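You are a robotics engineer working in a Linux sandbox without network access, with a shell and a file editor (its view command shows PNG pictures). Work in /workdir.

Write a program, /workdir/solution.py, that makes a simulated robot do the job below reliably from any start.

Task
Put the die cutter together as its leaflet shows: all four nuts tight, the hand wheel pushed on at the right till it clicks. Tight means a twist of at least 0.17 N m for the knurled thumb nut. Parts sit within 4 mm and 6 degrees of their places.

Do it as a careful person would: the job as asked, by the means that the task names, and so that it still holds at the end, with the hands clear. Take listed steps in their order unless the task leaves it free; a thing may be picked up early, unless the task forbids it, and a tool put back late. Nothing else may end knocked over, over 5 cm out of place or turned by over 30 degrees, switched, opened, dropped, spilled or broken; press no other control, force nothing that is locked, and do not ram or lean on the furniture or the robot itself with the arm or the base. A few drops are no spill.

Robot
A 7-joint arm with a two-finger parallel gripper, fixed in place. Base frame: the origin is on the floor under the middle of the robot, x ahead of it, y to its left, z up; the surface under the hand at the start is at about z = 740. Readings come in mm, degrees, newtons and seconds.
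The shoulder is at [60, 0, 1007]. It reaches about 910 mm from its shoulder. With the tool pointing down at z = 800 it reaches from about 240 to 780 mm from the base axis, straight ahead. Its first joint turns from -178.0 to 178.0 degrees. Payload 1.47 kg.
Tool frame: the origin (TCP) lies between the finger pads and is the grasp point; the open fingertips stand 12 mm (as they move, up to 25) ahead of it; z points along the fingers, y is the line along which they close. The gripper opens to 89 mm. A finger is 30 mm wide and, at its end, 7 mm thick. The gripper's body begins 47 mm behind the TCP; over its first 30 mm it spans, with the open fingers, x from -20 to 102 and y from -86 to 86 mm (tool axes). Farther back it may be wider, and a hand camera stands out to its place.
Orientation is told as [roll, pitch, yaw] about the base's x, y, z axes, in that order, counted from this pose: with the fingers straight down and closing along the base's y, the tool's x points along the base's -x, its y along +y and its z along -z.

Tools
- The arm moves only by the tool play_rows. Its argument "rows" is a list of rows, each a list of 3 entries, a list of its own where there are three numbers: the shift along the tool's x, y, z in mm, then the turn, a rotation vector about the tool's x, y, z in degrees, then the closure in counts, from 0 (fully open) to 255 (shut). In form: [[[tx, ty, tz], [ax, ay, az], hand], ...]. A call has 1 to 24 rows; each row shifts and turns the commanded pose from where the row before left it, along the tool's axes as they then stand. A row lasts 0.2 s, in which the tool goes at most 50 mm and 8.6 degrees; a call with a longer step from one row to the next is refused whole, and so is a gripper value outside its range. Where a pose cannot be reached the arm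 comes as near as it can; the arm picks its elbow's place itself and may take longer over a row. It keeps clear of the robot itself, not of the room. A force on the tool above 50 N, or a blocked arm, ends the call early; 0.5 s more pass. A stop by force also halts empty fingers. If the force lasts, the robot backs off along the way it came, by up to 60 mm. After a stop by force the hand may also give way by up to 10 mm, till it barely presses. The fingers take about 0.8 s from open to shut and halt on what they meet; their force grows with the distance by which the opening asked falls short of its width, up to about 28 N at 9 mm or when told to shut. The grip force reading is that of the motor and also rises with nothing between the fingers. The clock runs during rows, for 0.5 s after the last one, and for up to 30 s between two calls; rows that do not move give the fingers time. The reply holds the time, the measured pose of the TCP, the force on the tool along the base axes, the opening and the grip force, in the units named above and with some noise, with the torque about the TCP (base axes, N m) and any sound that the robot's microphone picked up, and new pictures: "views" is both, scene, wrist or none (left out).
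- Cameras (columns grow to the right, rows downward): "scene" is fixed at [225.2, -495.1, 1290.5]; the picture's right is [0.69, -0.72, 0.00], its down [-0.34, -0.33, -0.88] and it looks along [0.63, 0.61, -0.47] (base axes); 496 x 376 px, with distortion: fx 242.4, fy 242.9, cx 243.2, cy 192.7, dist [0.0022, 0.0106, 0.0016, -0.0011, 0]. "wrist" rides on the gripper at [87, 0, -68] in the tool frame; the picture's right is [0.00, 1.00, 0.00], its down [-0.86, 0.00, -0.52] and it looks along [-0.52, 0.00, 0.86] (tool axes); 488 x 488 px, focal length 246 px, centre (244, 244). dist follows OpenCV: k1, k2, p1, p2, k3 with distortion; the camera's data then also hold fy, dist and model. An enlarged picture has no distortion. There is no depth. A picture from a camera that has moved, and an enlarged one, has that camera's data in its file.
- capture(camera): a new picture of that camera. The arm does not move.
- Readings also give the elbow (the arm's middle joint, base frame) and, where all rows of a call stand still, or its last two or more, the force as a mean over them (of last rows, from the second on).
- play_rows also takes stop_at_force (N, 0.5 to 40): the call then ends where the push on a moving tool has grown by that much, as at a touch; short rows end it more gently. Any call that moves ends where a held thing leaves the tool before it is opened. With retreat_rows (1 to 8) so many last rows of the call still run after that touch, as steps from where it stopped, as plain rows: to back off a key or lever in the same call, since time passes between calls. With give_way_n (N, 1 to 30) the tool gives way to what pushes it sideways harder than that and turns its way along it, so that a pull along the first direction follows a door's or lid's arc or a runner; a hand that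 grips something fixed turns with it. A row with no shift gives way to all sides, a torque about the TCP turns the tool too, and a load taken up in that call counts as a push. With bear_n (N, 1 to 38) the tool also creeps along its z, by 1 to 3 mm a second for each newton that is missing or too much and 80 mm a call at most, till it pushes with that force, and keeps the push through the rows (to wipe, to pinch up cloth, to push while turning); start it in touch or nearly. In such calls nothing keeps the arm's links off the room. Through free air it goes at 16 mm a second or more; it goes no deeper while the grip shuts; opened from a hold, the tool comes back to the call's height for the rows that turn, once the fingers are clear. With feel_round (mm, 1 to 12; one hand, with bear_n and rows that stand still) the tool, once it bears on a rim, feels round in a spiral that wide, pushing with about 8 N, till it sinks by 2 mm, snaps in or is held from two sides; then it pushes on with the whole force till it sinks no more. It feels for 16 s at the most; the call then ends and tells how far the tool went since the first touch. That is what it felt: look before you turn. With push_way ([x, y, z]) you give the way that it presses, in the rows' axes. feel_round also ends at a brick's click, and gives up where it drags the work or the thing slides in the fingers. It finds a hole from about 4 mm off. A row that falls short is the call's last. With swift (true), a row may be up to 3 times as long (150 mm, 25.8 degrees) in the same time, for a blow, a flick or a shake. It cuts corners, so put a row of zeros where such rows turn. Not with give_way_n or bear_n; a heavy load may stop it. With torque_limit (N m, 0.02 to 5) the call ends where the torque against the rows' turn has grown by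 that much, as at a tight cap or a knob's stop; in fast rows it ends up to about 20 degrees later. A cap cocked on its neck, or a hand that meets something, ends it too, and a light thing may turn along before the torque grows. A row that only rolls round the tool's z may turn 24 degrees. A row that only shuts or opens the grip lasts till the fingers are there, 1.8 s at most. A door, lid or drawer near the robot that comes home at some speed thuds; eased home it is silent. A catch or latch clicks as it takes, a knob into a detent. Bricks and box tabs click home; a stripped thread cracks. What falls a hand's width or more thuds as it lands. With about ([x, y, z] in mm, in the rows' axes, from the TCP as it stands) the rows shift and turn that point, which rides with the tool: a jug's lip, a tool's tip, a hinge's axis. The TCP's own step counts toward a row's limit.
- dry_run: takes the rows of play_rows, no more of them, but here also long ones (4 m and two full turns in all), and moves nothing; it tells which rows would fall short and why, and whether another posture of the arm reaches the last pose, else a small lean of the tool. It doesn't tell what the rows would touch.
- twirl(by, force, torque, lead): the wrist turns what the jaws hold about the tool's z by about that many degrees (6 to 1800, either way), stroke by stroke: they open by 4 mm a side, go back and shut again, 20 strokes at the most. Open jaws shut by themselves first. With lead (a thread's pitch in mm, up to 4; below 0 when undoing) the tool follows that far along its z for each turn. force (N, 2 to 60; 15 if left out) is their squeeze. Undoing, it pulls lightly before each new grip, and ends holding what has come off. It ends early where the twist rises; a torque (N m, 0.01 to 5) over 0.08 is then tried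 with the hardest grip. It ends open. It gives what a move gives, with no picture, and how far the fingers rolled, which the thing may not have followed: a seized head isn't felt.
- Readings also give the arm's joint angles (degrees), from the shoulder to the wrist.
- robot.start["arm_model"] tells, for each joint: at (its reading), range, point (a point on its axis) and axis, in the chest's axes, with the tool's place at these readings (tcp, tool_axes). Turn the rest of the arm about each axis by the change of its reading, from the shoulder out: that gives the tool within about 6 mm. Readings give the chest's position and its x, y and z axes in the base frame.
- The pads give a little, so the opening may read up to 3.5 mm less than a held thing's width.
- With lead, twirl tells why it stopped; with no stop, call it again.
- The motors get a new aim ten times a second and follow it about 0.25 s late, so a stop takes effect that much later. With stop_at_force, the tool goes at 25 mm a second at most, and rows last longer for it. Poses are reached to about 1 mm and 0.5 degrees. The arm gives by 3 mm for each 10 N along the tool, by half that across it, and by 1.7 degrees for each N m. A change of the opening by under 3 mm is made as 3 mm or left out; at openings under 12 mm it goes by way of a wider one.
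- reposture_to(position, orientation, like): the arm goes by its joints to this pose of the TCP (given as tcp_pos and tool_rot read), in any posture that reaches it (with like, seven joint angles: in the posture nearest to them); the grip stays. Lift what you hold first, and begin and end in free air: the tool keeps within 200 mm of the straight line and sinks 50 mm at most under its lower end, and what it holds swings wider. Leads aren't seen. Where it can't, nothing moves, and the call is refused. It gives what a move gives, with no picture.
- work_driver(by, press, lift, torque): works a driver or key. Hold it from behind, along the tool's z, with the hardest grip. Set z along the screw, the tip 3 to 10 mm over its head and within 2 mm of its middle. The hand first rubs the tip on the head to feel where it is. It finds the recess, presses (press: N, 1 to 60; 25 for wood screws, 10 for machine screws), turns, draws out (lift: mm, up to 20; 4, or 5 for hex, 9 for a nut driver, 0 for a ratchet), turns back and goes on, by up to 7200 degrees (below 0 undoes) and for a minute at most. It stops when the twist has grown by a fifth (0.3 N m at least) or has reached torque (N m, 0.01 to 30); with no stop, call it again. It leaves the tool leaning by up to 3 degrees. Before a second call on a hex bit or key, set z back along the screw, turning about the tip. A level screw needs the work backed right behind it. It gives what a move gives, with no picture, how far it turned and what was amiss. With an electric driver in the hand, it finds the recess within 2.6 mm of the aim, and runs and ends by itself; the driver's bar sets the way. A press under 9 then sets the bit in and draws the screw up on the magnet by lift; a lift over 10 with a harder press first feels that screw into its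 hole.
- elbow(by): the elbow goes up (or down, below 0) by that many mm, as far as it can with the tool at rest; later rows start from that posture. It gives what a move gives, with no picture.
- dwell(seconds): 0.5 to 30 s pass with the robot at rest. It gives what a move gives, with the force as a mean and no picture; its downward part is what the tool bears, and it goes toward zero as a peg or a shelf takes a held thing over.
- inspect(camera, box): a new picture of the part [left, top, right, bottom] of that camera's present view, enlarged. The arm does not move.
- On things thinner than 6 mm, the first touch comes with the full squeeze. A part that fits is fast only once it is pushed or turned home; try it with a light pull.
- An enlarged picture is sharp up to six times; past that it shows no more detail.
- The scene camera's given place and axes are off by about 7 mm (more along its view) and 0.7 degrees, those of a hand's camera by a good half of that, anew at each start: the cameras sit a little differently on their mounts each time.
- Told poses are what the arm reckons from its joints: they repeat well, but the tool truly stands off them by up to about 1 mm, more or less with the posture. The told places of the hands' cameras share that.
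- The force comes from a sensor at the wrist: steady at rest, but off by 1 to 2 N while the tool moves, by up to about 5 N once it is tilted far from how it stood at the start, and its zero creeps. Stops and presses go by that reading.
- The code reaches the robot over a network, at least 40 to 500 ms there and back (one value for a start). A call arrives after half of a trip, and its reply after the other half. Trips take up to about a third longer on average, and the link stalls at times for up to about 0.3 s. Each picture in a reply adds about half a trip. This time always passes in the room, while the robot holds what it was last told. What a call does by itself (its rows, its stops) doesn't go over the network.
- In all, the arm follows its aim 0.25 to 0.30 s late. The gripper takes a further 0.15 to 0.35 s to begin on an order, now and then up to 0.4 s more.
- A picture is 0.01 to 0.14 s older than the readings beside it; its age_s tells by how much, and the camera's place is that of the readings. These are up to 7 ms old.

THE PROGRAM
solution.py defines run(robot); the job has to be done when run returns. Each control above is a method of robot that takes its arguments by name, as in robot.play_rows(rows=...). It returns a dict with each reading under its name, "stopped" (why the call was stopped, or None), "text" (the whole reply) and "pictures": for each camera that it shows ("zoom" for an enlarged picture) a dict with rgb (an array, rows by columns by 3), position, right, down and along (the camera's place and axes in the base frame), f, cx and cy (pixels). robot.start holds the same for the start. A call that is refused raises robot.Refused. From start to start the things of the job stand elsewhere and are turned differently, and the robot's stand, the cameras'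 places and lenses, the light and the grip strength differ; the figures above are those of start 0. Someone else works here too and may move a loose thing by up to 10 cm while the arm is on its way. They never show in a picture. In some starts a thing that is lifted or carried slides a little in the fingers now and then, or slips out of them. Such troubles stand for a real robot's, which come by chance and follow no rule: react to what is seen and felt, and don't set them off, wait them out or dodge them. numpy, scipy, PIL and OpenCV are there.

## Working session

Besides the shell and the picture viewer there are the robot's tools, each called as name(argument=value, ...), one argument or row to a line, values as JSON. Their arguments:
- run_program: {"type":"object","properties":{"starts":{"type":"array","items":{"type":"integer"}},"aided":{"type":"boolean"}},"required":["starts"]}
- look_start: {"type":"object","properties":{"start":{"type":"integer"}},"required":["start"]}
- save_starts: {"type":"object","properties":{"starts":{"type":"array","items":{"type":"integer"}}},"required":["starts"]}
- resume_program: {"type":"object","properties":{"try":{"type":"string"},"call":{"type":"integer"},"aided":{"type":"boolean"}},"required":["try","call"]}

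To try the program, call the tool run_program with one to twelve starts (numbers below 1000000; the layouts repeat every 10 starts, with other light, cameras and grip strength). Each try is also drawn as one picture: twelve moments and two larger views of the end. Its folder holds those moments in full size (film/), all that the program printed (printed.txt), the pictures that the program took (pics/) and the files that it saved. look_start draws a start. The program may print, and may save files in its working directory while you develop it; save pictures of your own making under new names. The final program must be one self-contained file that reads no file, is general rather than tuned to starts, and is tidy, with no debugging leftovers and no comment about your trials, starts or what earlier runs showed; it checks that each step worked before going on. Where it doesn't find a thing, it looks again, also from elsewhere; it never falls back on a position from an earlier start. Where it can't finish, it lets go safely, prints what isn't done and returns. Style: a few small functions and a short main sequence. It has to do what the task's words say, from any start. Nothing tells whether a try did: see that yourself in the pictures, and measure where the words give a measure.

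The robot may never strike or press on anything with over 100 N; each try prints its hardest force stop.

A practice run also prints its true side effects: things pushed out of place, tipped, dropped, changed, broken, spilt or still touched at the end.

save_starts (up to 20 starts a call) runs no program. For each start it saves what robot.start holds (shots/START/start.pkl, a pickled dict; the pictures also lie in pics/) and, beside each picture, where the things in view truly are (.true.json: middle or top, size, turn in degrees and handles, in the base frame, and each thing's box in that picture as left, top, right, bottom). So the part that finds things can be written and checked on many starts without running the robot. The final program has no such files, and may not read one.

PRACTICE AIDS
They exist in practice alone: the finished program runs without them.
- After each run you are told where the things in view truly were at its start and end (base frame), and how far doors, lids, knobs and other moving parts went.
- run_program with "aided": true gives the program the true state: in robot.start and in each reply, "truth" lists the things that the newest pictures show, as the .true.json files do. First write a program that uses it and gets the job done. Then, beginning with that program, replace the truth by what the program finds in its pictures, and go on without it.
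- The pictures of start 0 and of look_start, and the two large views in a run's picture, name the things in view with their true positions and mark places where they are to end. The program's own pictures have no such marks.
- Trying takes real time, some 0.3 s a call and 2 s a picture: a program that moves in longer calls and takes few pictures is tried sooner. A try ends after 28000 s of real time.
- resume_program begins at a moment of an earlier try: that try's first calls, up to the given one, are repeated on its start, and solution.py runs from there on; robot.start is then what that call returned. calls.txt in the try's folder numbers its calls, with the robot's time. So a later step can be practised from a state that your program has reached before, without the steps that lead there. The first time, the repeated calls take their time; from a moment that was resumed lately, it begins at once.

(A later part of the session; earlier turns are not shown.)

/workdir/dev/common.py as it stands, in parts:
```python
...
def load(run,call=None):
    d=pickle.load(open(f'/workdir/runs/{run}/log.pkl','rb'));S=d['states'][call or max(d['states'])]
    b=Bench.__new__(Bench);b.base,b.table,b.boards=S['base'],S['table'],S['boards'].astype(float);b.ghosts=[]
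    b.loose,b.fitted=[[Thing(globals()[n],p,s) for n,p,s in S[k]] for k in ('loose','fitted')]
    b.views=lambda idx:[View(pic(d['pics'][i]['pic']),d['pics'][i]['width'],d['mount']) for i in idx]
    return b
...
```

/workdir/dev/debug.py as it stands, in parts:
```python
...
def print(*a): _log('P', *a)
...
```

```bash
cd /workdir && cat src/8_plan.py src/9_job.py
```

```text
# ------------------------------------------------------------------ choosing how to take a part

class Grip:
    """A pose of the tool in a part's frame, and how deep the part then sits between the pads."""

    def __init__(self, kind, pinch, flip, lean, beyond, gap):
        middle, yaw, self.width = pinch
        self.opening = min(self.width + 2 * gap, 88)
        self.pose = (frame(middle) @ turn("z", yaw + flip) @ turn("y", lean) @ DOWN
                     @ shift(z=beyond - fingertip(self.width)))
        points = apply(inv(self.pose), kind.shape.skin(2.0))
        x, _, z = points[np.abs(np.abs(points[:, 1]) - self.width / 2) < 0.3].T
        self.bite = np.minimum(15 - np.abs(x), fingertip(self.width) - z).max(initial=0)
        self.fits = self.bite > 4 and hand_shape(self.opening).distance(points[::3]).min() > 2
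        self.cost = -3 * min(self.bite, 10) - 3 * gap


@cache
def grips(kind, for_fitting):
    pinches, leans = (kind.pinches[:1], kind.leans) if for_fitting else (kind.pinches, range(-180, 180, 15))
    depths = (5, 3, 1.2) if for_fitting else (8, 4, 1, -2, -5, -8)
    every = [Grip(kind, *choice) for choice in product(pinches, (0, 180), leans, depths, (6.5, 3.5))]
    return [grip for grip in every if grip.fits]


def clearance(tool, widths, cloud):
    """The least gap between the hand, at those openings, and the table or the cloud."""
    x, y, z = apply(inv(tool), cloud).T
    points = np.column_stack([x, y, z])[(np.abs(y) < 95) & (z < 30) & (np.abs(x) < np.where(z < -42, 120, 25))]
    shapes = [hand_shape(round(width)) for width in widths]
    return min(min(shape.distance(points).min(initial=5), apply(tool, shape.skin(999))[:, 2].min() - TABLE + 1)
               for shape in shapes)


def lean_of(tool):
    return angle(tool[:3, 2], -UP)


def twist(tool):
    """How far the last joint is turned from the middle of its range."""
    return abs(tool_numbers(tool)[3] - azimuth(tool[:3, 3]) - 180)


def is_handy(tool):
    """Whether the tool points more or less down, with the fingers side by side."""
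    return lean_of(tool) < 62 and abs(tool[2, 1]) < 0.3


def awkwardness(tool):
    return lean_of(tool) + 2 * abs(90 - angle(tool[:3, 1], UP)) + twist(tool) / 30


def pickups(thing, for_fitting):
    """Reachable ways to take a thing, as (cost, grip, pose of the part that the grip refers to)."""
    for twin, grip in product(thing.kind.twins, grips(thing.kind, for_fitting)):
        tool = thing.pose @ twin @ grip.pose
        if is_handy(tool) and reachable(tool):
            yield awkwardness(tool) + grip.cost, grip, thing.pose @ twin


def has_room(part, grip, cloud, margin=1.5):
    return clearance(part @ grip.pose, (grip.width, grip.opening), cloud) > margin


def shortfall(tool, width, cloud):
    """How far above that pose the tool has to let go to keep off the cutter; None if that is too far."""
    return next((rise for rise in np.arange(0, 11, 0.5)
                 if clearance(shift(z=rise) @ tool, (width, width + 6), cloud) > 1.2), None)


def plan_fitting(bench, thing, seat):
    """A grip that takes the thing from where it lies straight to its seat, if there is one."""
    around, machine = bench.cloud(thing.place), bench.cloud(seat[:3, 3])
    options = [(cost + 2 * awkwardness(seat @ grip.pose), grip, part) for cost, grip, part in pickups(thing, True)
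               if reachable(seat @ grip.pose)]
    for _, grip, part in sorted(options, key=lambda option: option[0]):
        if has_room(part, grip, around) and shortfall(seat @ grip.pose, grip.width, machine) is not None:
            return grip, part, None


def free_spot(bench):
    """The roomiest place on the table within easy reach."""
    spots = grid(np.arange(360, 500, 10), np.arange(-200, 400, 10), [TABLE]).reshape(-1, 3)
    spots = spots[norm(spots[:, :2] - SHOULDER[:2], axis=1) < 480]
    return spots[KDTree(bench.cloud(spots.mean(0), 600)[:, :2]).query(spots[:, :2])[0].argmax()]


def plan_transfer(bench, thing):
    """A grip and a place to put the thing down, as nearly upright as one move can get it."""
    kind, spot = thing.kind, free_spot(bench)
    around, there = bench.cloud(thing.place), bench.cloud(spot)
    picks = sorted(pickups(thing, False), key=lambda option: option[0])
    for rest in sorted([turn("x", roll) for roll in (0, 90, -90, 180)], key=kind.tilt):
        goals = [shift(*spot[:2]) @ turn("z", yaw) @ kind.lying(rest, TABLE) for yaw in range(0, 360, 30)]
        options = [(cost + lean_of(rest @ grip.pose), grip, part) for cost, grip, part in picks
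                   if is_handy(rest @ grip.pose)]
        for _, grip, part in sorted(options, key=lambda option: option[0]):
            if has_room(part, grip, around):
                for goal in sorted(goals, key=lambda goal: twist(goal @ grip.pose))[:4]:
                    if reachable(goal @ grip.pose) and has_room(shift(z=2) @ goal, grip, there):
                        return grip, part, goal



# ------------------------------------------------------------------ taking a part

def above(place, yaw, aside=0.0):
    """A pose for looking at a place from over everything on the table."""
    return within_reach(tool_pose((*place[:2], CRUISE), yaw) @ shift(y=aside))


def span(kind):
    return norm(np.ptp(kind.shape.skin(), axis=0))


def close_views(arm, thing, turns=(135, 225)):
    """Enlarged views of a thing from several sides."""
    views = []
    for turned in turns:
        arm.travel(above(thing.place, azimuth(thing.place) + turned, -45))
        if arm.closure:
            arm.open_to(89)
        views.append(arm.look(thing.place, span(thing.kind) + 45))
    return views


def locate(bench, kind):
    """Finds a loose part of that kind: where it was last seen, or else anywhere on the table."""
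    for aside in 5, -5, 9, None:
        for thing in [thing for thing in bench.loose if thing.kind is kind]:
            bench.loose.remove(thing)
            views = close_views(bench.arm, thing)
            found = bench.search(thing, views, 24, kind.rests, LEVELS)
            if found.score >= SURE:
                return found, views
            bench.ghosts.append(thing)
            break
        if aside:
            bench.take_stock(sweep(bench.arm, aside))
    raise Trouble(f"the {kind.name} was not found")


def take(bench, thing, views, grip, part):
    """Takes the thing with that grip and lifts it."""
    arm, kind = bench.arm, thing.kind
    arm.open_to(grip.opening)
    arm.travel(shift(z=50) @ part @ grip.pose)
    view = arm.look(thing.place, span(kind) + 30)
    part = bench.refine(kind, part, views + [view], (2, 1.5, 1, 1)).pose
    if likeness([view], kind, part, bench.table, bench.machine()) < 0.5 * thing.score:
        raise Trouble(f"the {kind.name} is no longer where it was")
    tool = part @ grip.pose
    if not arm.glide(tool, 4, stop_at_force=8):
        arm.settle(tool)
    if np.abs(difference(arm.pose, tool)).max() > 3:
        raise Trouble(f"the hand did not get down to the {kind.name}")
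    hold = inv(arm.pose) @ part
    arm.open_to(0)
    arm.rest()
    if not -4.5 < arm.width - grip.width < 2.5:
        arm.open_to(grip.opening)
        raise Trouble(f"the fingers missed the {kind.name}")
    arm.load = Thing(kind, hold)
    if arm.glide(shift(z=30) @ tool, 5, stop_at_force=20):
        let_go(arm)
        raise Trouble(f"the {kind.name} did not come free")


def see_load(arm):
    """Looks how the load sits in the fingers: it can slide along the pads and swivel between them."""
    load, shape = arm.load, arm.load.kind.shape
    view = arm.look(apply(arm.pose, load.place), span(load.kind) + 15)
    tool, across = view.told @ inv(CAMERA), np.abs(load.pose[1, :3])
    spread, pads = np.r_[2 - 1.7 * across, 0.15 + 3 * across], shift(z=fingertip(arm.width) - 5)
    slips = [(0, 0, 0), (0, 5, 0), (0, 10, 0), (5, 2, 0), (-5, 2, 0), (0, 2, 8), (0, 2, -8), (0, 2, 18), (0, 2, -18)]
    fits = [fit([view], shape, tool @ pads @ shift(x, 0, z) @ turn("y", swivel) @ inv(pads) @ load.pose, spread,
                (4, 3, 2, 1.5, 1, 0.7, 0.7)) for x, z, swivel in slips]
    scores = [support([view], shape, pose) for pose in fits]
    best = 0 if scores[0] > max(scores) - 0.04 else np.argmax(scores)
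    arm.load = Thing(load.kind, inv(tool) @ fits[best], scores[best])
    return arm.load.pose


def let_go(arm):
    arm.load = None
    arm.open_to(min(arm.width + 7, 89))
    arm.rest()
    arm.move(shift(z=40) @ arm.pose, 10)


def put_down(bench, goal):
    """Sets the load down on the table."""
    arm, kind = bench.arm, bench.arm.load.kind
    arm.travel(shift(z=50) @ goal @ inv(arm.load.pose))
    tool = goal @ inv(see_load(arm))
    if not arm.glide(shift(z=7) @ tool, 4, stop_at_force=5):
        arm.glide(shift(z=-2) @ tool, 1, stop_at_force=3)
    let_go(arm)
    bench.loose.insert(0, Thing(kind, goal))


def fetch(bench, kind, place):
    """Gets a part into the hand, ready for its place, if need be by way of a free spot on the table."""
    for _ in range(5):
        thing, views = locate(bench, kind)
        plan = plan_fitting(bench, thing, bench.base @ place) or plan_transfer(bench, thing)
        if not plan:
            raise Trouble(f"the {kind.name} cannot be reached")
        grip, part, goal = plan
        take(bench, thing, views, grip, part)
        if goal is None:
            return
        put_down(bench, goal)
    raise Trouble(f"the {kind.name} could not be stood upright")


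def free_hand(bench):
    """Sets down what the hand still holds."""
    arm = bench.arm
    if arm.load:
        spot, held = free_spot(bench), arm.pose @ arm.load.pose
        rest = turn("z", azimuth(spot) - azimuth(held[:3, 3])) @ frame(axes=held[:3, :3])
        put_down(bench, shift(*spot[:2]) @ arm.load.kind.lying(rest, TABLE))


# ------------------------------------------------------------------ fitting a part

def line_up(bench, place, away):
    """Holds the load that far away from its place and looks at it and the base; gives the tool's goal."""
    arm = bench.arm
    arm.travel(away @ bench.base @ place @ inv(arm.load.pose))
    hold = see_load(arm)
    view = arm.look(apply(bench.base, 90 * UP), 170)
    others = bench.machine()[1:] + [(arm.load.kind.shape, arm.pose @ hold)]
    base = fit([view], BASE, bench.base, [0.4, 0.4, 0.1, 0.01, 0.01, 0.1], (2, 1.5, 1, 0.7), others)
    tool = base @ place @ inv(hold)
    if shortfall(tool, round(arm.width), bench.cloud(base[:3, 3])) is None:
        raise Trouble(f"the {arm.load.kind.name} sits askew in the fingers")
    return tool


def sink(arm, goal):
    """Slides the load down to a pose; tells whether it got there."""
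    for _ in range(4):
        if arm.pose[2, 3] > goal[2, 3] + 6:
            arm.glide(shift(z=4) @ goal, 4, stop_at_force=12)
    if arm.pose[2, 3] < goal[2, 3] + 8:
        arm.glide(shift(z=-0.5) @ goal, 1, stop_at_force=6)
    return arm.pose[2, 3] < goal[2, 3] + 2.5


def lower_on(bench, place):
    """Lowers the load over or between the studs to its place."""
    arm, kind = bench.arm, bench.arm.load.kind
    entry = STUD_TOP - apply(place, kind.shape.skin())[:, 2].min()
    for attempt in range(4):
        tool = line_up(bench, place, shift(z=entry + 14))
        short = shortfall(tool, round(arm.width), bench.cloud(bench.base[:3, 3]))
        arm.settle(shift(z=entry + 3) @ tool)
        if arm.glide(shift(z=max(entry - 5, 0)) @ tool, 1, stop_at_force=4) and attempt:
            arm.play(np.zeros((2, 6)), bear_n=5, feel_round=3)
        if arm.pose[2, 3] < tool[2, 3] + entry - 2 and sink(arm, shift(z=short) @ tool):
            return let_go(arm)
        arm.move(shift(z=entry + 14) @ tool, 5)
    raise Trouble(f"the {kind.name} does not go down to its place")


def push_on(bench, place):
    """Pushes the wheel onto its shaft till it clicks, or else holds against a light pull."""
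    arm, way = bench.arm, bench.base[:3, 1]
    out, arm.clicked = shift(*-21 * way), False
    for _ in range(3):
        tool = line_up(bench, place, shift(z=8) @ out)
        arm.settle(out @ tool)
        arm.glide(shift(*way) @ tool, 1, stop_at_force=5)
        if not arm.clicked:
            arm.play(np.zeros((2, 6)), bear_n=35, feel_round=3, push_way=(way @ arm.pose[:3, :3]).tolist())
        if arm.clicked or arm.glide(out @ arm.pose, 1, stop_at_force=4):
            return let_go(arm)
    raise Trouble("the hand wheel does not click on")


def sits(bench, kind, place, tolerance=2.8):
    """Looks whether a part sits at that place on the base."""
    seat = Thing(kind, bench.base @ place)
    views = close_views(bench.arm, seat)
    pose = fit(views, kind.shape, seat.pose, [1, 1, 1, 3, 3, 3], (4, 3, 2, 1.5, 1, 1), bench.machine())
    error = difference(seat.pose, pose)
    return (likeness(views, kind, pose, bench.table, bench.machine()) > SURE
            and norm(error[:3]) < tolerance and norm(error[3:]) < 5 * tolerance / 2.8)


def fit_part(bench, kind, place):
    """Brings a part to its place, starting afresh where something goes wrong."""
    for attempt in range(6):
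        try:
            fetch(bench, kind, place)
            (push_on if kind is WHEEL else lower_on)(bench, place)
        except Trouble as trouble:
            print(f"Trying again: {trouble}.")
            free_hand(bench)
        if sits(bench, kind, place, 4 if kind is NUT else 2.8):
            return
        bench.take_stock(sweep(bench.arm, 2 * attempt))
    raise Trouble(f"the {kind.name} could not be fitted")


def twirl(arm, degrees, torque, **options):
    """Turns the nut between the fingers; tells whether the twist rose to that torque."""
    return "torque asked" in arm.act("twirl", by=degrees, torque=torque, force=15, **options)


def tighten(bench, place):
    """Runs down a nut that was set on its stud, tightens it and tries the twist once more."""
    arm, home = bench.arm, shift(z=-THREAD) @ place
    tcp = apply(bench.base @ home, 22 * UP)
    arm.open_to(34)
    arm.travel(tool_pose(tcp + 30 * UP, 180))
    for rise in 5, 2.5, 1, 1, 1, 1, 1:
        arm.move(tool_pose(tcp + rise * UP, tool_numbers(arm.pose)[3]), 5)
        if twirl(arm, 1800, 0.2, lead=1):
            twirl(arm, 90, 0.28)
            if twirl(arm, 60, 0.2):
                break
    else:
        raise Trouble("a nut does not get tight")
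    if not sits(bench, NUT, home, 2):
        raise Trouble("a nut is stuck above the bridge")
    return home


def assemble(bench):
    for kind, place in STEPS[len(bench.fitted):]:
        fit_part(bench, kind, place)
        if kind is NUT:
            place = tighten(bench, place)
        bench.fitted.append(Thing(kind, bench.base @ place))


def run(robot):
    arm = Arm(robot)
    arm.reposture((400, -200, 1000), 60)
    assemble(Bench(arm))
    arm.travel(tool_pose((400, 0, 1000), 180))
```

```bash
cd /workdir && cat dev/build.py dev/trace.txt dev/sub.py dev/common.py dev/rep.sh dev/at.sh dev/tl.sh dev/jt.py; ls dev; cat dev/debug.py 2>/dev/null; ls; ls runs 2>/dev/null | tail -20
```

```text
import glob,sys,pickle
s=''.join(open(f).read() for f in sorted(glob.glob('/workdir/src/*.py')))
if 'final' not in sys.argv:
    for f in sys.argv[1:]:
        if '@' in f:
            r,c=f.split('@');st=pickle.load(open(f'/workdir/runs/{r}/log.pkl','rb'))['states']
            s+=f'\n_RESUME=({c},{pickle.dumps(st[int(c)])!r})\n'
        else: s+='\n'+open(f).read()
    s+='\nTRACE="'+open('/workdir/dev/trace.txt').read().strip()+'".split()\n'+open('/workdir/dev/debug.py').read()
open('/workdir/solution.py','w').write(s);compile(s,'s','exec')
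find_base plan_fitting plan_transfer take see_load line_up put_down lower_on sink sits twirl tighten push_on locate
import glob
def sub(a,b,f=None):
    fs=[x for x in ([f] if f else sorted(glob.glob('/workdir/src/*.py'))) if a in open(x).read()]
    assert len(fs)==1,(fs,a[:80]);s=open(fs[0]).read();assert s.count(a)==1,(s.count(a),a[:80]);open(fs[0],'w').write(s.replace(a,b))
def swap(start,end,new,f=None):
    fs=[x for x in ([f] if f else sorted(glob.glob('/workdir/src/*.py'))) if start in open(x).read()]
    assert len(fs)==1,(fs,start);s=open(fs[0]).read();a=s.index(start);b=s.index(end,a+1) if end else len(s);open(fs[0],'w').write(s[:a]+new+s[b:])
import sys,pickle,glob,json,os,time
from PIL import Image, ImageDraw
for f in sorted(glob.glob('/workdir/src/*.py')): exec(compile(open(f).read(),f,'exec'))
np.set_printoptions(precision=2,suppress=True,linewidth=170)
def draw(view,items,scale=1.5,col=(255,0,255)):
    im=cv2.resize(view.image.astype(np.uint8),None,fx=scale,fy=scale,interpolation=cv2.INTER_CUBIC)
    for k,(shape,T) in enumerate(items):
        P=apply(T,shape.outline(apply(inv(T),view.eye))[:,:3]);P=P[view.shows(P,items[:k]+items[k+1:])]
        for u in (view.project(P)+.5)*scale-.5: cv2.circle(im,(int(u[0]*16),int(u[1]*16)),14,col,-1,cv2.LINE_AA,4)
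    return im
def sheet(ims,cols,path='/workdir/tmp/m.png'):
    ims=list(ims)
    while len(ims)%cols: ims.append(ims[0]*0)
    Image.fromarray(np.vstack([np.hstack(ims[i:i+cols]) for i in range(0,len(ims),cols)])).save(path)
def truth(s):
    seen={}
    for f in glob.glob(f'/workdir/shots/{s%10}/pics/*.true.json')+glob.glob(f'/workdir/shots/{s%10+10}/pics/*.true.json'):
        for t in json.load(open(f))['things']:
            if 'centre' in t and not any(k[0]==t['name'] and norm(np.subtract(k[1],t['centre']))<15 for k in seen): seen[(t['name'],tuple(t['centre']))]=t
    return list(seen.values())
B0={0:(565,31),1:(609,-20),2:(609,76),3:(609,80),4:(565,-68),5:(565,-20),6:(561,132),7:(609,-20),8:(565,32),9:(565,84)}
STARTS=[0,1,2,3,4,5,6,7,8,9,11,17]
def load(run,call=None):
    d=pickle.load(open(f'/workdir/runs/{run}/log.pkl','rb'));S=d['states'][call or max(d['states'])]
    b=Bench.__new__(Bench);b.base,b.table,b.boards=S['base'],S['table'],S['boards'].astype(float);b.ghosts=[]
    b.loose,b.fitted=[[Thing(globals()[n],p,s) for n,p,s in S[k]] for k in ('loose','fitted')]
    b.views=lambda idx:[View(pic(d['pics'][i]['pic']),d['pics'][i]['width'],d['mount']) for i in idx]
    return b
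def p6(T): return np.r_[T[:3, 3], Rotation.from_matrix(T[:3, :3]).as_euler('xyz', degrees=True)]
def pic(p): return p if 'rgb' in p else {**p,'rgb':cv2.imdecode(p['png'],1)}
#!/bin/bash
# rep.sh RUNPREFIX: troubles and how far each start got
for d in /workdir/runs/$1_start*; do echo "== $(basename $d) $(grep '^= state' $d/log.txt | tail -1) $(grep -o 'grip [0-9.]*$' $d/log.txt | head -1)"; awk '/^  #/{c=$1} /^P /{print "  " c, $0} /^[A-Za-z<>_.]*(Trouble|Error)/{print "  END", $0}' $d/log.txt | cut -c1-${2:-140}; done
#!/bin/bash
# at.sh RUN FROM TO [width]: log lines between two calls
awk -v a=$2 -v b=$3 '/^  #/{c=substr($1,2)+0} c>=a && c<=b' /workdir/runs/$1/log.txt | grep -v -E "^  view|TEXT|^> (search|stock)|^      |^  File|^    |^Trace" | sed -e 's/play_ //' -e "s/{'stop_at_force': /sf{/" -e 's/  */ /g' -e 's/, /,/g' -e 's/\[ /[/g' -e 's/ cpu[0-9]*//' -e 's/STOP stopped in/STOP/' | cut -c1-${4:-190}
#!/bin/bash
# tl.sh RUN N [width]: the last N lines of a log before the traceback
sed '/^Traceback/,$d' /workdir/runs/$1/log.txt | grep -v "^  view" | tail -$2 | sed -e 's/ | J.*//' -e 's/play_ //' -e "s/{'stop_at_force': /sf{/" -e 's/  */ /g' | cut -c1-${3:-200}
import re,sys,numpy as np
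out=[];last=None
for l in open(f'/workdir/runs/{sys.argv[1]}/log.txt'):
    m=re.match(r'  #(\d+) t\d+ (\w+) .*?\[([-\d., ]+)\] \[([-\d., ]+)\] F.*\| J \[(.*)\]',l)
    if m:
        p=eval(m[3]);J=eval(m[5]);az=np.degrees(np.arctan2(p[1],p[0]-60));d=round(J[0]-az)
        if last is None or abs(d-last)>int(sys.argv[2]): out.append(f'#{m[1]} r{np.hypot(p[0]-60,p[1]):.0f} z{p[2]:.0f} d{d} J2 {J[1]} J3 {J[2]}');last=d
print('; '.join(out))
at.sh
build.py
cal0.py
cal1.py
cal2.py
common.py
debug.py
geo.py
jt.py
lib0.py
logm.py
mont.py
ortho.py
ov.py
rep.sh
sub.py
t1.py
t2.py
t3.py
t4.py
t5.py
t6.py
t7.py
tl.sh
trace.txt
vis0.py


# ======================= practice only
import pickle as _pk, time as _tm, traceback as _tb
import warnings; warnings.simplefilter('ignore')
np.set_printoptions(precision=1, suppress=True, linewidth=200)
_LOG, _PICS, _R = [], [], [None]
def _p6(T): return np.r_[T[:3, 3], Rotation.from_matrix(T[:3, :3]).as_euler('xyz', degrees=True)]
def _show(x):
    if isinstance(x, np.ndarray): return str(_p6(x)) if x.shape == (4, 4) else str(x) if x.size < 13 else f'<{x.shape}>'
    if isinstance(x, Thing): return f'{x.kind.name}{_p6(x.pose)}s{x.score:.2f}'
    if isinstance(x, Kind): return x.name
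    if isinstance(x, Grip): return f'grip(w{x.width} b{x.bite:.1f} {_p6(x.pose)})'
    if isinstance(x, View): return f'v{x.n}'
    if isinstance(x, (list, tuple)): return '(' + ' '.join(map(_show, x[:16])) + ')'
    if isinstance(x, (float, np.floating)): return f'{x:.2f}'
    if isinstance(x, (Bench, Arm, Shape, Relief)): return ''
    return str(x)
def _log(*a): _LOG.append(' '.join(map(str, a)))
def _trace(owner, name, args=True):
    f = owner[name] if isinstance(owner, dict) else getattr(owner, name)
    def g(*a, **k):
        t = _tm.process_time()
        try: r = f(*a, **k)
        except Trouble as e:
            _log(f'! {name}', 'TROUBLE', e); raise
        _log(f'> {name}', _show(a) if args else '', '=>', _show(r), f'cpu{_tm.process_time() - t:.0f}')
        return r
    owner.__setitem__(name, g) if isinstance(owner, dict) else setattr(owner, name, g)
_vi = View.__init__
def _view(self, picture, width, mount):
    _vi(self, picture, width, mount); self.n = len(_PICS)
    _PICS.append(dict(pic={**{k: v for k, v in picture.items() if k != 'rgb'}, 'png': cv2.imencode('.jpg', picture['rgb'], [cv2.IMWRITE_JPEG_QUALITY, 98, cv2.IMWRITE_JPEG_SAMPLING_FACTOR, cv2.IMWRITE_JPEG_SAMPLING_FACTOR_444])[1]}, width=width, mount=mount, fits=[])); _log('  view', self.n)
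View.__init__ = _view
_fit = fit
def fit(views, shape, guess, spread, *a, **k):
    T = _fit(views, shape, guess, spread, *a, **k)
    name = next((n for n, v in globals().items() if isinstance(v, Kind) and v.shape is shape), 'BASE')
    for v in views: _PICS[v.n]['fits'].append((name, T, guess, [w.n for w in views]))
    return T
class _Robot:
    def __init__(s, r): s.r, s.start, s.Refused, s.n = r, r.start, r.Refused, 0
    def __getattr__(s, name):
        def call(**k):
            r = getattr(s.r, name)(**k); s.n += 1
            if 'tcp_pos' in r:
                o = {a: b for a, b in k.items() if a not in ('rows', 'views')}
                snd = [l for l in r['text'].split('\n') if 'sound' in l or 'hear' in l]
                _log(f'  #{s.n + _OFF} t{r["t"]:.0f}', name[:5], len(k.get('rows', ())), o or '', r['tcp_pos'], r['tool_rot'], 'F', r['wrist_force'], 'w', r['width'],
                     ('STOP ' + r['stopped'][:90]) if r['stopped'] else '', *snd, '| J', [round(j) for j in r['joint angles']])
            if name not in ('play_rows', 'inspect', 'capture', 'reposture_to') or set(k) - {'rows', 'views', 'stop_at_force', 'camera', 'box', 'position', 'orientation', 'like'}: _log('  TEXT', r['text'].replace('\n', ' | '))
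            return r
        return call
for _n in TRACE: 
    if _n in globals(): _trace(globals(), _n)
_trace(Bench, 'search')
import sys as _sys
_lk = likeness
def likeness(views, kind, pose, *a):
    r = _lk(views, kind, pose, *a); f = _sys._getframe(1)
    if f.f_code.co_name in ('take', 'sits'): _log('> likeness', f.f_code.co_name, kind.name, f'{r:.2f}', _show(f.f_locals.get('error', '')))
    return r
if 'see_load' in globals():
    _sl = see_load
    def see_load(arm):
        a = arm.load.pose; r = _sl(arm); _log('> slide', arm.load.kind.name, difference(inv(a), inv(r)), f's{arm.load.score:.2f}', 'grip', arm.now['grasp_force']); return r
def print(*a): _log('P', *a)
_ts = Bench.take_stock
def _stock(self, views):
    _R[0] = self; _ts(self, views); _log('> stock', *[_show(t) + '\n     ' for t in self.loose])
Bench.take_stock = _stock
_STATES, _N = {}, [None]
def _name(kind): return next(n for n, v in globals().items() if v is kind)
def _snap(b, **more):
    _STATES[_N[0].n + _OFF] = dict(base=b.base, table=b.table, mount=b.arm.mount, offset=b.arm.offset, closure=b.arm.closure, boards=b.boards.astype(np.int16),
        loose=[(_name(t.kind), t.pose, t.score) for t in b.loose], fitted=[(_name(t.kind), t.pose, t.score) for t in b.fitted], **more)
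    _log('= state', _N[0].n + _OFF, len(b.fitted))
_fetch = fetch
def fetch(bench, kind, *a):
    _snap(bench); return _fetch(bench, kind, *a)
_as = assemble
def assemble(bench):
    try: _as(bench)
    finally: _snap(bench)
_OFF = 0
if '_RESUME' in globals():
    _OFF = _RESUME[0]; _S = _pk.loads(_RESUME[1])
    def _init(self, arm):
        self.arm, self.base, self.table, self.boards = arm, _S['base'], _S['table'], _S['boards'].astype(float)
        arm.mount, arm.offset, arm.closure = _S['mount'], _S['offset'], _S['closure']; _R[0] = self
        self.loose, self.fitted = [[Thing(globals()[n], p, s) for n, p, s in _S[k]] for k in ('loose', 'fitted')]
        self.ghosts = []
        Arm.reposture = _rp
    Bench.__init__ = _init; _rp = Arm.reposture; Arm.reposture = lambda *a: None
_run = run
def run(robot):
    _N[0] = _Robot(robot)
    try: _run(_N[0])
    except Exception: _log(_tb.format_exc()); _sys.stdout.write(_tb.format_exc()[-120:])
    open('log.txt', 'w').write('\n'.join(_LOG) + '\n')
    b = _R[0]
    _pk.dump(dict(pics=_PICS, base=b and b.base, table=b and b.table, mount=b and b.arm.mount, states=_STATES), open('log.pkl', 'wb'))
dev
pics
runs
shots
solution.py
src
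start0
tmp
009_start0
010_start0
010_start1
010_start2
010_start3
010_start4
010_start5
011_start4
012_start4
013_start4
014_start4
015_start4
017_start20
017_start21
017_start22
017_start23
017_start25
017_start27
017_start28
017_start29
```

```bash
cd /workdir && for s in 20 21 22 23 25 27 28 29; do echo "== $s"; python dev/jt.py 017_start$s 12 | cut -c1-1100; done; bash dev/rep.sh 017
```

```text
== 20
#1 r395 z1000 d-6 J2 -16 J3 5; #10 r350 z950 d-21 J2 -23 J3 19; #16 r350 z950 d-39 J2 -28 J3 36; #28 r519 z950 d-18 J2 11 J3 19; #34 r519 z950 d0 J2 10 J3 0; #40 r665 z950 d14 J2 45 J3 -26; #61 r664 z951 d-1 J2 43 J3 1; #64 r509 z949 d21 J2 9 J3 -22; #79 r508 z929 d8 J2 9 J3 -8; #173 r631 z909 d23 J2 39 J3 -33; #204 r694 z904 d9 J2 55 J3 -22; #221 r507 z906 d24 J2 12 J3 -26; #242 r692 z903 d6 J2 54 J3 -12; #268 r405 z904 d-10 J2 -8 J3 10; #277 r372 z909 d8 J2 -14 J3 -7; #318 r345 z841 d21 J2 -12 J3 -22; #389 r694 z904 d7 J2 55 J3 -17; #406 r510 z911 d23 J2 12 J3 -24; #427 r488 z905 d-3 J2 8 J3 3; #443 r508 z912 d26 J2 12 J3 -28; #464 r694 z904 d8 J2 55 J3 -20; #487 r341 z773 d23 J2 -3 J3 -25; #491 r378 z908 d4 J2 -13 J3 -4; #496 r314 z904 d17 J2 -28 J3 -16; #501 r344 z910 d-4 J2 -20 J3 3; #511 r506 z927 d16 J2 9 J3 -16; #566 r506 z905 d-3 J2 10 J3 3; #573 r537 z882 d22 J2 19 J3 -25; #577 r537 z881 d-7 J2 18 J3 8; #581 r537 z882 d6 J2 18 J3 -6; #590 r506 z905 d-8 J2 10 J3 9; #593 r417 z905 d5 J2 -6 J3 -5; #702 r533 z884 d19 J2 18 J3 -21; #715 r501 z905 d3 J2 10 J3 -3; #718 r541 z905 d
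== 21
#1 r395 z1000 d-8 J2 -16 J3 7; #10 r349 z950 d-21 J2 -24 J3 19; #16 r349 z949 d-40 J2 -28 J3 36; #25 r520 z950 d-27 J2 12 J3 29; #31 r519 z951 d-9 J2 10 J3 10; #37 r520 z950 d9 J2 11 J3 -10; #64 r557 z950 d23 J2 19 J3 -26; #67 r569 z976 d9 J2 28 J3 -25; #82 r386 z906 d-16 J2 -12 J3 16; #85 r322 z905 d-1 J2 -25 J3 1; #122 r414 z904 d16 J2 -6 J3 -15; #179 r555 z918 d31 J2 22 J3 -36; #198 r525 z905 d15 J2 14 J3 -15; #258 r397 z910 d-4 J2 -19 J3 4; #287 r556 z938 d10 J2 18 J3 -11; #312 r561 z905 d-9 J2 21 J3 9; #317 r591 z908 d8 J2 26 J3 -9; #366 r556 z917 d30 J2 22 J3 -34; #385 r524 z905 d10 J2 14 J3 -12; #478 r591 z908 d31 J2 32 J3 -40; #494 r349 z950 d14 J2 -23 J3 -13; #500 r350 z950 d-5 J2 -22 J3 5; #512 r519 z949 d13 J2 10 J3 -14; #518 r519 z950 d28 J2 12 J3 -30; #548 r386 z904 d61 J2 -22 J3 -58; #556 r354 z908 d48 J2 -25 J3 -46; #566 r558 z912 d127 J2 -37 J3 -113; #587 r683 z904 d153 J2 -69 J3 -103; #588 r588 z905 d127 J2 -62 J3 -96; #596 r350 z951 d80 J2 -60 J3 -61; #605 r351 z950 d67 J2 -44 J3 -56; #614 r520 z950 d114 J2 -55 J3 -86; #632 r665 z950 d153 J2 -55 J3 -122
== 22
#1 r395 z1000 d-7 J2 -16 J3 7; #10 r349 z950 d-20 J2 -23 J3 18; #16 r350 z950 d-40 J2 -28 J3 36; #28 r519 z951 d-19 J2 11 J3 20; #34 r519 z950 d0 J2 10 J3 0; #40 r665 z949 d14 J2 45 J3 -26; #58 r665 z949 d1 J2 43 J3 -3; #64 r565 z950 d16 J2 20 J3 -19; #79 r564 z927 d-2 J2 20 J3 2; #85 r397 z906 d11 J2 -10 J3 -10; #119 r537 z904 d-9 J2 16 J3 9; #122 r624 z904 d7 J2 34 J3 -9; #138 r427 z915 d-14 J2 -5 J3 14; #156 r409 z903 d-28 J2 -20 J3 36; #185 r427 z909 d-14 J2 -4 J3 14; #195 r556 z947 d3 J2 17 J3 -4; #235 r560 z918 d-14 J2 20 J3 16; #249 r594 z910 d2 J2 26 J3 -2; #254 r530 z906 d-11 J2 15 J3 11; #288 r593 z904 d3 J2 27 J3 -3; #314 r418 z836 d-24 J2 -2 J3 13; #322 r417 z914 d4 J2 -20 J3 -7;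 #342 r568 z937 d21 J2 22 J3 -24; #368 r568 z905 d8 J2 22 J3 -10; #400 r409 z903 d-43 J2 -24 J3 41; #410 r409 z920 d-24 J2 -24 J3 32; #431 r427 z909 d-11 J2 -4 J3 11; #440 r559 z934 d6 J2 18 J3 -6; #519 r428 z900 d-11 J2 -3 J3 10; #547 r569 z912 d12 J2 22 J3 -14; #628 r353 z781 d34 J2 6 J3 -44; #633 r353 z910 d-1 J2 -37 J3 3; #634 r397 z910 d-26 J2 -11 J3 26; #639 r332 z905 d-12 J2 -23 J3 12; #644
== 23
#1 r394 z1000 d-8 J2 -16 J3 7; #13 r349 z953 d-30 J2 -26 J3 27; #19 r349 z952 d-49 J2 -32 J3 43; #22 r521 z952 d-36 J2 13 J3 39; #28 r520 z952 d-18 J2 11 J3 20; #34 r518 z953 d0 J2 10 J3 0; #40 r665 z953 d14 J2 46 J3 -26; #59 r664 z952 d1 J2 42 J3 -3; #64 r563 z952 d16 J2 19 J3 -19; #79 r560 z931 d-1 J2 19 J3 2; #126 r347 z907 d18 J2 -20 J3 -17; #159 r526 z907 d5 J2 14 J3 -5; #241 r597 z908 d-16 J2 29 J3 21; #255 r568 z939 d2 J2 20 J3 -2; #280 r578 z907 d-15 J2 24 J3 18; #294 r557 z938 d4 J2 18 J3 -4; #433 r350 z953 d-14 J2 -23 J3 13; #439 r350 z953 d-35 J2 -26 J3 31; #445 r520 z952 d-15 J2 11 J3 16; #451 r520 z953 d2 J2 10 J3 -2; #457 r519 z952 d20 J2 11 J3 -21; #487 r697 z908 d3 J2 55 J3 -7; #504 r353 z772 d17 J2 0 J3 -15; #510 r390 z908 d-4 J2 -11 J3 4; #514 r326 z909 d9 J2 -25 J3 -9; #519 r356 z912 d-9 J2 -18 J3 8; #541 r591 z912 d5 J2 26 J3 -6; #557 r825 z912 d19 J2 64 J3 -26; #571 r531 z908 d-4 J2 14 J3 4; #576 r346 z954 d12 J2 -24 J3 -11; #583 r349 z951 d-6 J2 -22 J3 6; #589 r350 z953 d-27 J2 -25 J3 24; #601 r519 z953 d-8 J2 10 J3 9; #607 r519 z953 d9 J2 10 J3 -10; #645 r820 z
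== 25
#1 r394 z1000 d-5 J2 -16 J3 5; #10 r351 z949 d-20 J2 -23 J3 19; #16 r350 z950 d-39 J2 -28 J3 36; #28 r520 z950 d-19 J2 11 J3 20; #34 r520 z950 d0 J2 10 J3 0; #40 r665 z951 d15 J2 45 J3 -28; #59 r665 z950 d2 J2 44 J3 -5; #64 r510 z945 d24 J2 10 J3 -26; #79 r510 z929 d11 J2 10 J3 -12; #139 r410 z904 d-11 J2 -7 J3 11; #157 r394 z902 d-33 J2 -26 J3 42; #176 r443 z918 d-59 J2 -3 J3 58; #181 r380 z905 d-45 J2 -17 J3 43; #186 r410 z908 d-67 J2 -16 J3 64; #195 r509 z945 d-29 J2 10 J3 31; #218 r690 z905 d-6 J2 53 J3 13; #221 r627 z904 d-22 J2 37 J3 31; #226 r657 z907 d-6 J2 42 J3 9; #250 r538 z909 d-21 J2 17 J3 24; #296 r341 z904 d-48 J2 -29 J3 46; #299 r279 z905 d-24 J2 -38 J3 23; #353 r508 z937 d-10 J2 9 J3 10; #383 r714 z914 d3 J2 42 J3 -8; #417 r604 z906 d-19 J2 31 J3 25; #444 r539 z909 d-6 J2 16 J3 6; #455 r542 z905 d-33 J2 21 J3 38; #464 r573 z776 d-19 J2 37 J3 22; #470 r510 z911 d-6 J2 11 J3 6; #531 r596 z904 d9 J2 28 J3 -11; #547 r534 z912 d-7 J2 15 J3 8; #571 r532 z884 d17 J2 17 J3 -18; #575 r533 z882 d-6 J2 18 J3 6; #587 r426 z904 d11 J2 -4 J3 -12; #595 r393 z908 d25 J2 -12 J3 -25; 
== 27
#1 r395 z1001 d-5 J2 -16 J3 5; #10 r349 z950 d-20 J2 -24 J3 19; #16 r348 z950 d-39 J2 -28 J3 35; #28 r519 z951 d-19 J2 11 J3 20; #34 r519 z950 d0 J2 10 J3 0; #40 r664 z950 d15 J2 46 J3 -28; #61 r664 z950 d0 J2 43 J3 -1; #64 r556 z948 d21 J2 19 J3 -24; #67 r565 z976 d8 J2 27 J3 -24; #82 r403 z906 d-7 J2 -8 J3 7; #98 r588 z908 d9 J2 26 J3 -11; #115 r348 z950 d-6 J2 -23 J3 6; #121 r349 z950 d-27 J2 -25 J3 25; #133 r520 z950 d-8 J2 10 J3 9; #139 r519 z950 d9 J2 10 J3 -10; #169 r486 z907 d48 J2 11 J3 -51; #186 r554 z946 d32 J2 21 J3 -38; #241 r348 z950 d19 J2 -24 J3 -17; #247 r349 z949 d-2 J2 -22 J3 2; #259 r519 z950 d15 J2 10 J3 -16; #265 r520 z949 d33 J2 12 J3 -36; #295 r323 z906 d62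 J2 -45 J3 -57; #303 r293 z812 d75 J2 -49 J3 -91; #312 r301 z916 d29 J2 -100 J3 -94; #322 r344 z905 d51 J2 -30 J3 -49; #341 r559 z944 d128 J2 -36 J3 -113; #364 r693 z905 d162 J2 -60 J3 -137; #384 r554 z917 d136 J2 -27 J3 -128; #403 r523 z905 d116 J2 -42 J3 -101; #406 r694 z904 d159 J2 -67 J3 -116; #422 r554 z908 d117 J2 -52 J3 -96; #436 r587 z904 d130 J2 -50 J3 -108; #440 r523 z904 d115 J2 -57 J3 -91; #443 r
== 28
#1 r395 z1000 d-9 J2 -16 J3 8; #13 r349 z952 d-30 J2 -26 J3 28; #19 r349 z952 d-49 J2 -32 J3 44; #22 r520 z953 d-36 J2 13 J3 39; #28 r518 z952 d-18 J2 11 J3 20; #34 r519 z952 d0 J2 10 J3 0; #40 r665 z953 d15 J2 46 J3 -28; #58 r664 z952 d2 J2 43 J3 -4; #64 r509 z949 d22 J2 9 J3 -23; #79 r507 z930 d9 J2 9 J3 -10; #85 r437 z907 d-6 J2 -2 J3 6; #100 r511 z948 d12 J2 9 J3 -12; #180 r506 z921 d25 J2 10 J3 -27; #199 r476 z907 d10 J2 5 J3 -10; #242 r545 z907 d-8 J2 18 J3 8; #256 r510 z940 d10 J2 9 J3 -10; #360 r694 z908 d-5 J2 54 J3 12; #376 r327 z824 d-33 J2 -25 J3 35; #379 r328 z780 d-16 J2 -6 J3 14; #384 r327 z916 d11 J2 -42 J3 -5; #390 r309 z907 d30 J2 -31 J3 -29; #428 r695 z905 d9 J2 56 J3 -21; #449 r337 z764 d24 J2 -1 J3 -23; #454 r373 z907 d5 J2 -14 J3 -5; #485 r539 z910 d21 J2 18 J3 -23; #493 r694 z906 d5 J2 55 J3 -12; #511 r330 z933 d70 J2 -37 J3 -39; #535 r340 z783 d85 J2 -42 J3 -91; #539 r341 z911 d71 J2 -49 J3 -62; #540 r539 z910 d118 J2 -48 J3 -99; #545 r476 z906 d105 J2 -60 J3 -83; #550 r347 z953 d73 J2 -52 J3 -59; #560 r348 z952 d55 J2 -36 J3 -48; #566 r349 z952 d38 J2 -28 J3 
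== 29
#1 r394 z1000 d-9 J2 -16 J3 8; #13 r351 z950 d-30 J2 -25 J3 27; #19 r350 z950 d-49 J2 -31 J3 44; #22 r521 z951 d-36 J2 13 J3 39; #28 r519 z950 d-19 J2 11 J3 20; #34 r519 z950 d0 J2 10 J3 0; #40 r664 z950 d15 J2 46 J3 -28; #61 r665 z950 d0 J2 43 J3 0; #64 r512 z946 d20 J2 10 J3 -22; #79 r510 z929 d7 J2 10 J3 -8; #276 r349 z951 d-12 J2 -23 J3 11; #282 r350 z951 d-33 J2 -26 J3 30; #288 r520 z951 d-14 J2 11 J3 15; #294 r520 z949 d3 J2 10 J3 -3; #300 r519 z950 d24 J2 11 J3 -26; #354 r384 z905 d-15 J2 -12 J3 15; #383 r344 z951 d2 J2 -24 J3 -2; #390 r350 z950 d-17 J2 -23 J3 16; #396 r350 z950 d-37 J2 -27 J3 34; #408 r520 z951 d-16 J2 10 J3 18; #414 r520 z949 d2 J2 10 J3 -2; #420 r664 z949 d16 J2 46 J3 -30; #438 r665 z950 d3 J2 43 J3 -6; #447 r393 z905 d19 J2 -10 J3 -18; #455 r424 z768 d6 J2 11 J3 -6; #497 r380 z906 d19 J2 -14 J3 -19; #501 r314 z905 d32 J2 -31 J3 -30; #546 r587 z912 d19 J2 26 J3 -26; #555 r507 z942 d40 J2 11 J3 -42; #577 r695 z904 d16 J2 60 J3 -42; #594 r517 z919 d29 J2 14 J3 -31; #617 r695 z906 d12 J2 57 J3 -31; #633 r340 z905 d36 J2 -38 J3 -38; #638 r342 z762 d50 J2 3 J3 -
== 017_start20 = state 812 15 grip 28.6
== 017_start21 = state 647 9 grip 27.7
  #475 P Trying again: the cap is no longer where it was.
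  #587 P Trying again: the arm did not get where it was sent.
  END <run_path>.Trouble: the arm did not get where it was sent
== 017_start22 = state 956 15 grip 27.8
== 017_start23 = state 1026 15 grip 28.2
  #411 P Trying again: the fingers missed the cap.
  #564 P Trying again: the fingers missed the bridge.
== 017_start25 = state 796 15 grip 27.2
== 017_start27 = state 828 7 grip 27.8
  #97 P Trying again: the tall block slipped out of the fingers.
  #223 P Trying again: the tall block slipped out of the fingers.
  #458 P Trying again: the short block slipped out of the fingers.
  #576 P Trying again: the short block slipped out of the fingers.
  #767 P Trying again: the arm did not get where it was sent.
  END <run_path>.Trouble: the arm did not get where it was sent
== 017_start28 = state 602 9 grip 27.8
  #538 P Trying again: the fingers missed the bridge.
  END <run_path>.Trouble: the arm did not get where it was sent
== 017_start29 = state 911 9 grip 28.0
  #255 P Trying again: the short block slipped out of the fingers.
  #372 P Trying again: the short block slipped out of the fingers.
  #740 P Trying again: the cap slipped out of the fingers.
  #850 P Trying again: the arm did not get where it was sent.
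  END <run_path>.Trouble: the arm did not get where it was sent
```

```bash
cd /workdir && python - <<'E'
import pickle
d=pickle.load(open('shots/0/start.pkl','rb'))
print(d['arm_model'])
print(d['text'][:1500])
E
grep -h "repos" runs/017_start2[0-3]/log.txt | head; cat runs/017_start20/calls.txt | head -20; ls runs/017_start20
```

```text
{'at': [57.9, -18.26, -36.1, 120.64, -11.15, 74.48, -154.1], 'range': [[-175.0, 175.0], [-116.0, 118.0], [-175.0, 175.0], [-3.0, 181.0], [-175.0, 175.0], [-95.0, 178.0], [-175.0, 175.0]], 'point': [[60.0, 0.0, 0.0], [60.0, 0.0, 0.0], [11.2, -77.8, 278.2], [58.8, -60.1, 291.5], [379.8, 81.2, 273.7], [379.8, 81.2, 273.7], [448.2, 114.6, 176.9]], 'axis': [[0.0, 0.0, 1.0], [-0.8472, 0.5313, 0.0], [-0.1665, -0.2654, 0.9496], [-0.3872, 0.9033, 0.1846], [0.8651, 0.4252, -0.2661], [-0.4416, 0.8972, -0.0019], [0.0022, -0.001, -1.0]], 'slides': [False, False, False, False, False, False, False], 'tcp': [448.6, 114.5, 27.1], 'tool_axes': [[-1.0, -0.0053, -0.0022], [-0.0053, 1.0, -0.001], [0.0022, -0.001, -1.0]]}
t: 0.0
tcp_pos: [448.8, 114.7, 1034.2]
tool_rot: [-0.1, -0.1, 0.3]
wrist_force: [0.0, 0.0, 0.0]
wrist_torque: [0.0, 0.0, 0.0]
width: 88.8
grasp_force: 0.1
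joint angles: [57.9, -18.3, -36.1, 120.6, -11.2, 74.5, -154.1]
elbow: [59.0, -60.1, 1299.0]
chest position: [-0.0, 0.0, 1006.9]
chest axes: [[1.0, 0.0004, 0.0], [-0.0004, 1.0, 0.0], [0.0, 0.0, 1.0]]
  #1 t2 repos 0 {'position': [400.0, -200.0, 1000.0], 'orientation': [0, 0, 60.0], 'like': [-30.46554491945988, 0.0, 0.0, 110.0, 0.0, 70.0, 89.53445508054011]} [400.1, -200.1, 1000.1] [0.1, 0.1, 60.0] F [0.3, -0.1, 0.1] w 88.8  | J [-36, -16, 5, 128, 1, 68, 88]
  #1 t5 repos 0 {'position': [400.0, -200.0, 1000.0], 'orientation': [0, 0, 60.0], 'like': [-30.46554491945988, 0.0, 0.0, 110.0, 0.0, 70.0, 89.53445508054011]} [400.3, -200.4, 999.6] [0.0, 0.0, 59.8] F [0.0, -0.1, 0.1] w 88.7  | J [-38, -16, 7, 128, 2, 68, 88]
  #1 t5 repos 0 {'position': [400.0, -200.0, 1000.0], 'orientation': [0, 0, 60.0], 'like': [-30.46554491945988, 0.0, 0.0, 110.0, 0.0, 70.0, 89.53445508054011]} [400.0, -200.4, 999.9] [0.0, 0.2, 60.0] F [0.0, 0.2, -0.1] w 88.9  | J [-38, -16, 7, 128, 2, 68, 88]
  #1 t2 repos 0 {'position': [400.0, -200.0, 1000.0], 'orientation': [0, 0, 60.0], 'like': [-30.46554491945988, 0.0, 0.0, 110.0, 0.0, 70.0, 89.53445508054011]} [399.5, -200.1, 1000.0] [-0.1, -0.1, 60.0] F [-0.1, 0.1, -0.1] w 88.9  | J [-39, -16, 7, 128, 2, 68, 88]
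1 1.6 s reposture_to
2 2.5 s play_rows
3 3.3 s play_rows
4 4.7 s play_rows
5 5.5 s play_rows
6 5.5 s capture
7 7.8 s play_rows
8 9.4 s play_rows
9 9.4 s capture
10 11.0 s play_rows
11 11.8 s play_rows
12 11.9 s capture
13 13.5 s play_rows
14 14.3 s play_rows
15 14.4 s capture
16 16.0 s play_rows
17 16.8 s play_rows
18 16.8 s capture
19 18.3 s play_rows
20 19.1 s play_rows
calls.txt
film
film.png
log.pkl
log.txt
pics
printed.txt
solution.py
```

```bash
cd /workdir && for s in 27 29 28 21; do echo == $s; cat runs/017_start$s/printed.txt | cut -c1-600 | tail -8; done; for d in runs/0*; do grep -h "left the tool" $d/log.txt 2>/dev/null | sed "s#^#$(basename $d) #" | cut -c1-230; done | head -40
```

```text
== 27
ve
    raise Trouble("the arm did not get where it was sent")
<run_path>.Trouble: the arm did not get where it was sent
== 29
ve
    raise Trouble("the arm did not get where it was sent")
<run_path>.Trouble: the arm did not get where it was sent
== 28
ve
    raise Trouble("the arm did not get where it was sent")
<run_path>.Trouble: the arm did not get where it was sent
== 21
ve
    raise Trouble("the arm did not get where it was sent")
<run_path>.Trouble: the arm did not get where it was sent
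010_start0   #482 t806 play_ 4  [361.8, 179.6, 959.9] [-0.1, 0.5, -59.6] F [-0.2, 0.0, 0.3] w 0.0 STOP stopped in row 4: the held thing left the tool; the commanded pose is now the measured one heard: thud | J [52, -24, -20, 140, 
010_start0 ! lower_on TROUBLE a move was stopped: stopped in row 4: the held thing left the tool; the commanded pose is now the measured one
010_start0 <run_path>.Trouble: a move was stopped: stopped in row 4: the held thing left the tool; the commanded pose is now the measured one
010_start1   #207 t332 play_ 4  [717.1, 164.9, 958.9] [-0.1, -0.2, 179.8] F [0.3, 0.0, 0.0] w 0.4 STOP stopped in row 4: the held thing left the tool; the commanded pose is now the measured one heard: thud | J [23, 50, -21, 47, 16
010_start1 ! lower_on TROUBLE a move was stopped: stopped in row 4: the held thing left the tool; the commanded pose is now the measured one
010_start1 <run_path>.Trouble: a move was stopped: stopped in row 4: the held thing left the tool; the commanded pose is now the measured one
010_start2   #191 t282 play_ 16  [491.7, 165.9, 960.2] [-0.5, 0.0, -114.0] F [0.0, -0.3, 0.0] w 0.0 STOP stopped in row 8: the held thing left the tool; the commanded pose is now the measured one heard: thud | J [14, -1, 7, 119, 0
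010_start2 ! lower_on TROUBLE a move was stopped: stopped in row 8: the held thing left the tool; the commanded pose is now the measured one
010_start2 <run_path>.Trouble: a move was stopped: stopped in row 8: the held thing left the tool; the commanded pose is now the measured one
017_start27   #97 t153 play_ 6  [407.8, 129.7, 932.7] [-0.1, -0.1, -146.3] F [0.4, -0.3, 0.0] w 0.0 STOP stopped in row 6: the held thing left the tool; the commanded pose is now the measured one heard: thud | J [23, -17, -3, 140,
017_start27   #223 t361 play_ 7 {'stop_at_force': 20} [354.0, 17.5, 793.9] [-0.1, -30.2, 125.3] F [0.6, -0.2, -0.2] w 58.8 STOP stopped in row 7: the held thing left the tool; the commanded pose is now the measured one | J [40, 5,
017_start27   #458 t735 play_ 6 {'stop_at_force': 20} [764.7, -11.8, 815.6] [-0.1, 14.8, -170.1] F [0.1, 0.1, 0.1] w 0.0 STOP stopped in row 6: the held thing left the tool; the commanded pose is now the measured one | J [138, -70
017_start27   #576 t927 play_ 6 {'stop_at_force': 20} [369.6, 30.8, 812.8] [0.2, -0.5, -179.8] F [0.0, -0.1, 0.8] w 0.0 STOP stopped in row 5: the held thing left the tool; the commanded pose is now the measured one | J [28, -14, 
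017_start29   #255 t375 play_ 1  [565.0, 121.1, 934.4] [0.2, 0.6, -180.0] F [-0.7, -0.5, 0.3] w 0.0 STOP stopped in row 1: the held thing left the tool; the commanded pose is now the measured one heard: thud | J [25, 11, -12, 110,
017_start29   #372 t550 play_ 11  [484.0, 145.2, 936.2] [0.0, -0.5, 179.8] F [-0.9, -0.8, 0.4] w 0.0 STOP stopped in row 7: the held thing left the tool; the commanded pose is now the measured one heard: thud | J [12, -2, 6, 124, 
017_start29   #740 t1104 play_ 13  [457.5, 108.5, 912.3] [1.0, -0.1, 179.7] F [-0.7, -0.4, -0.2] w 0.0 STOP stopped in row 7: the held thing left the tool; the commanded pose is now the measured one heard: thud | J [38, -7, -22, 1
```

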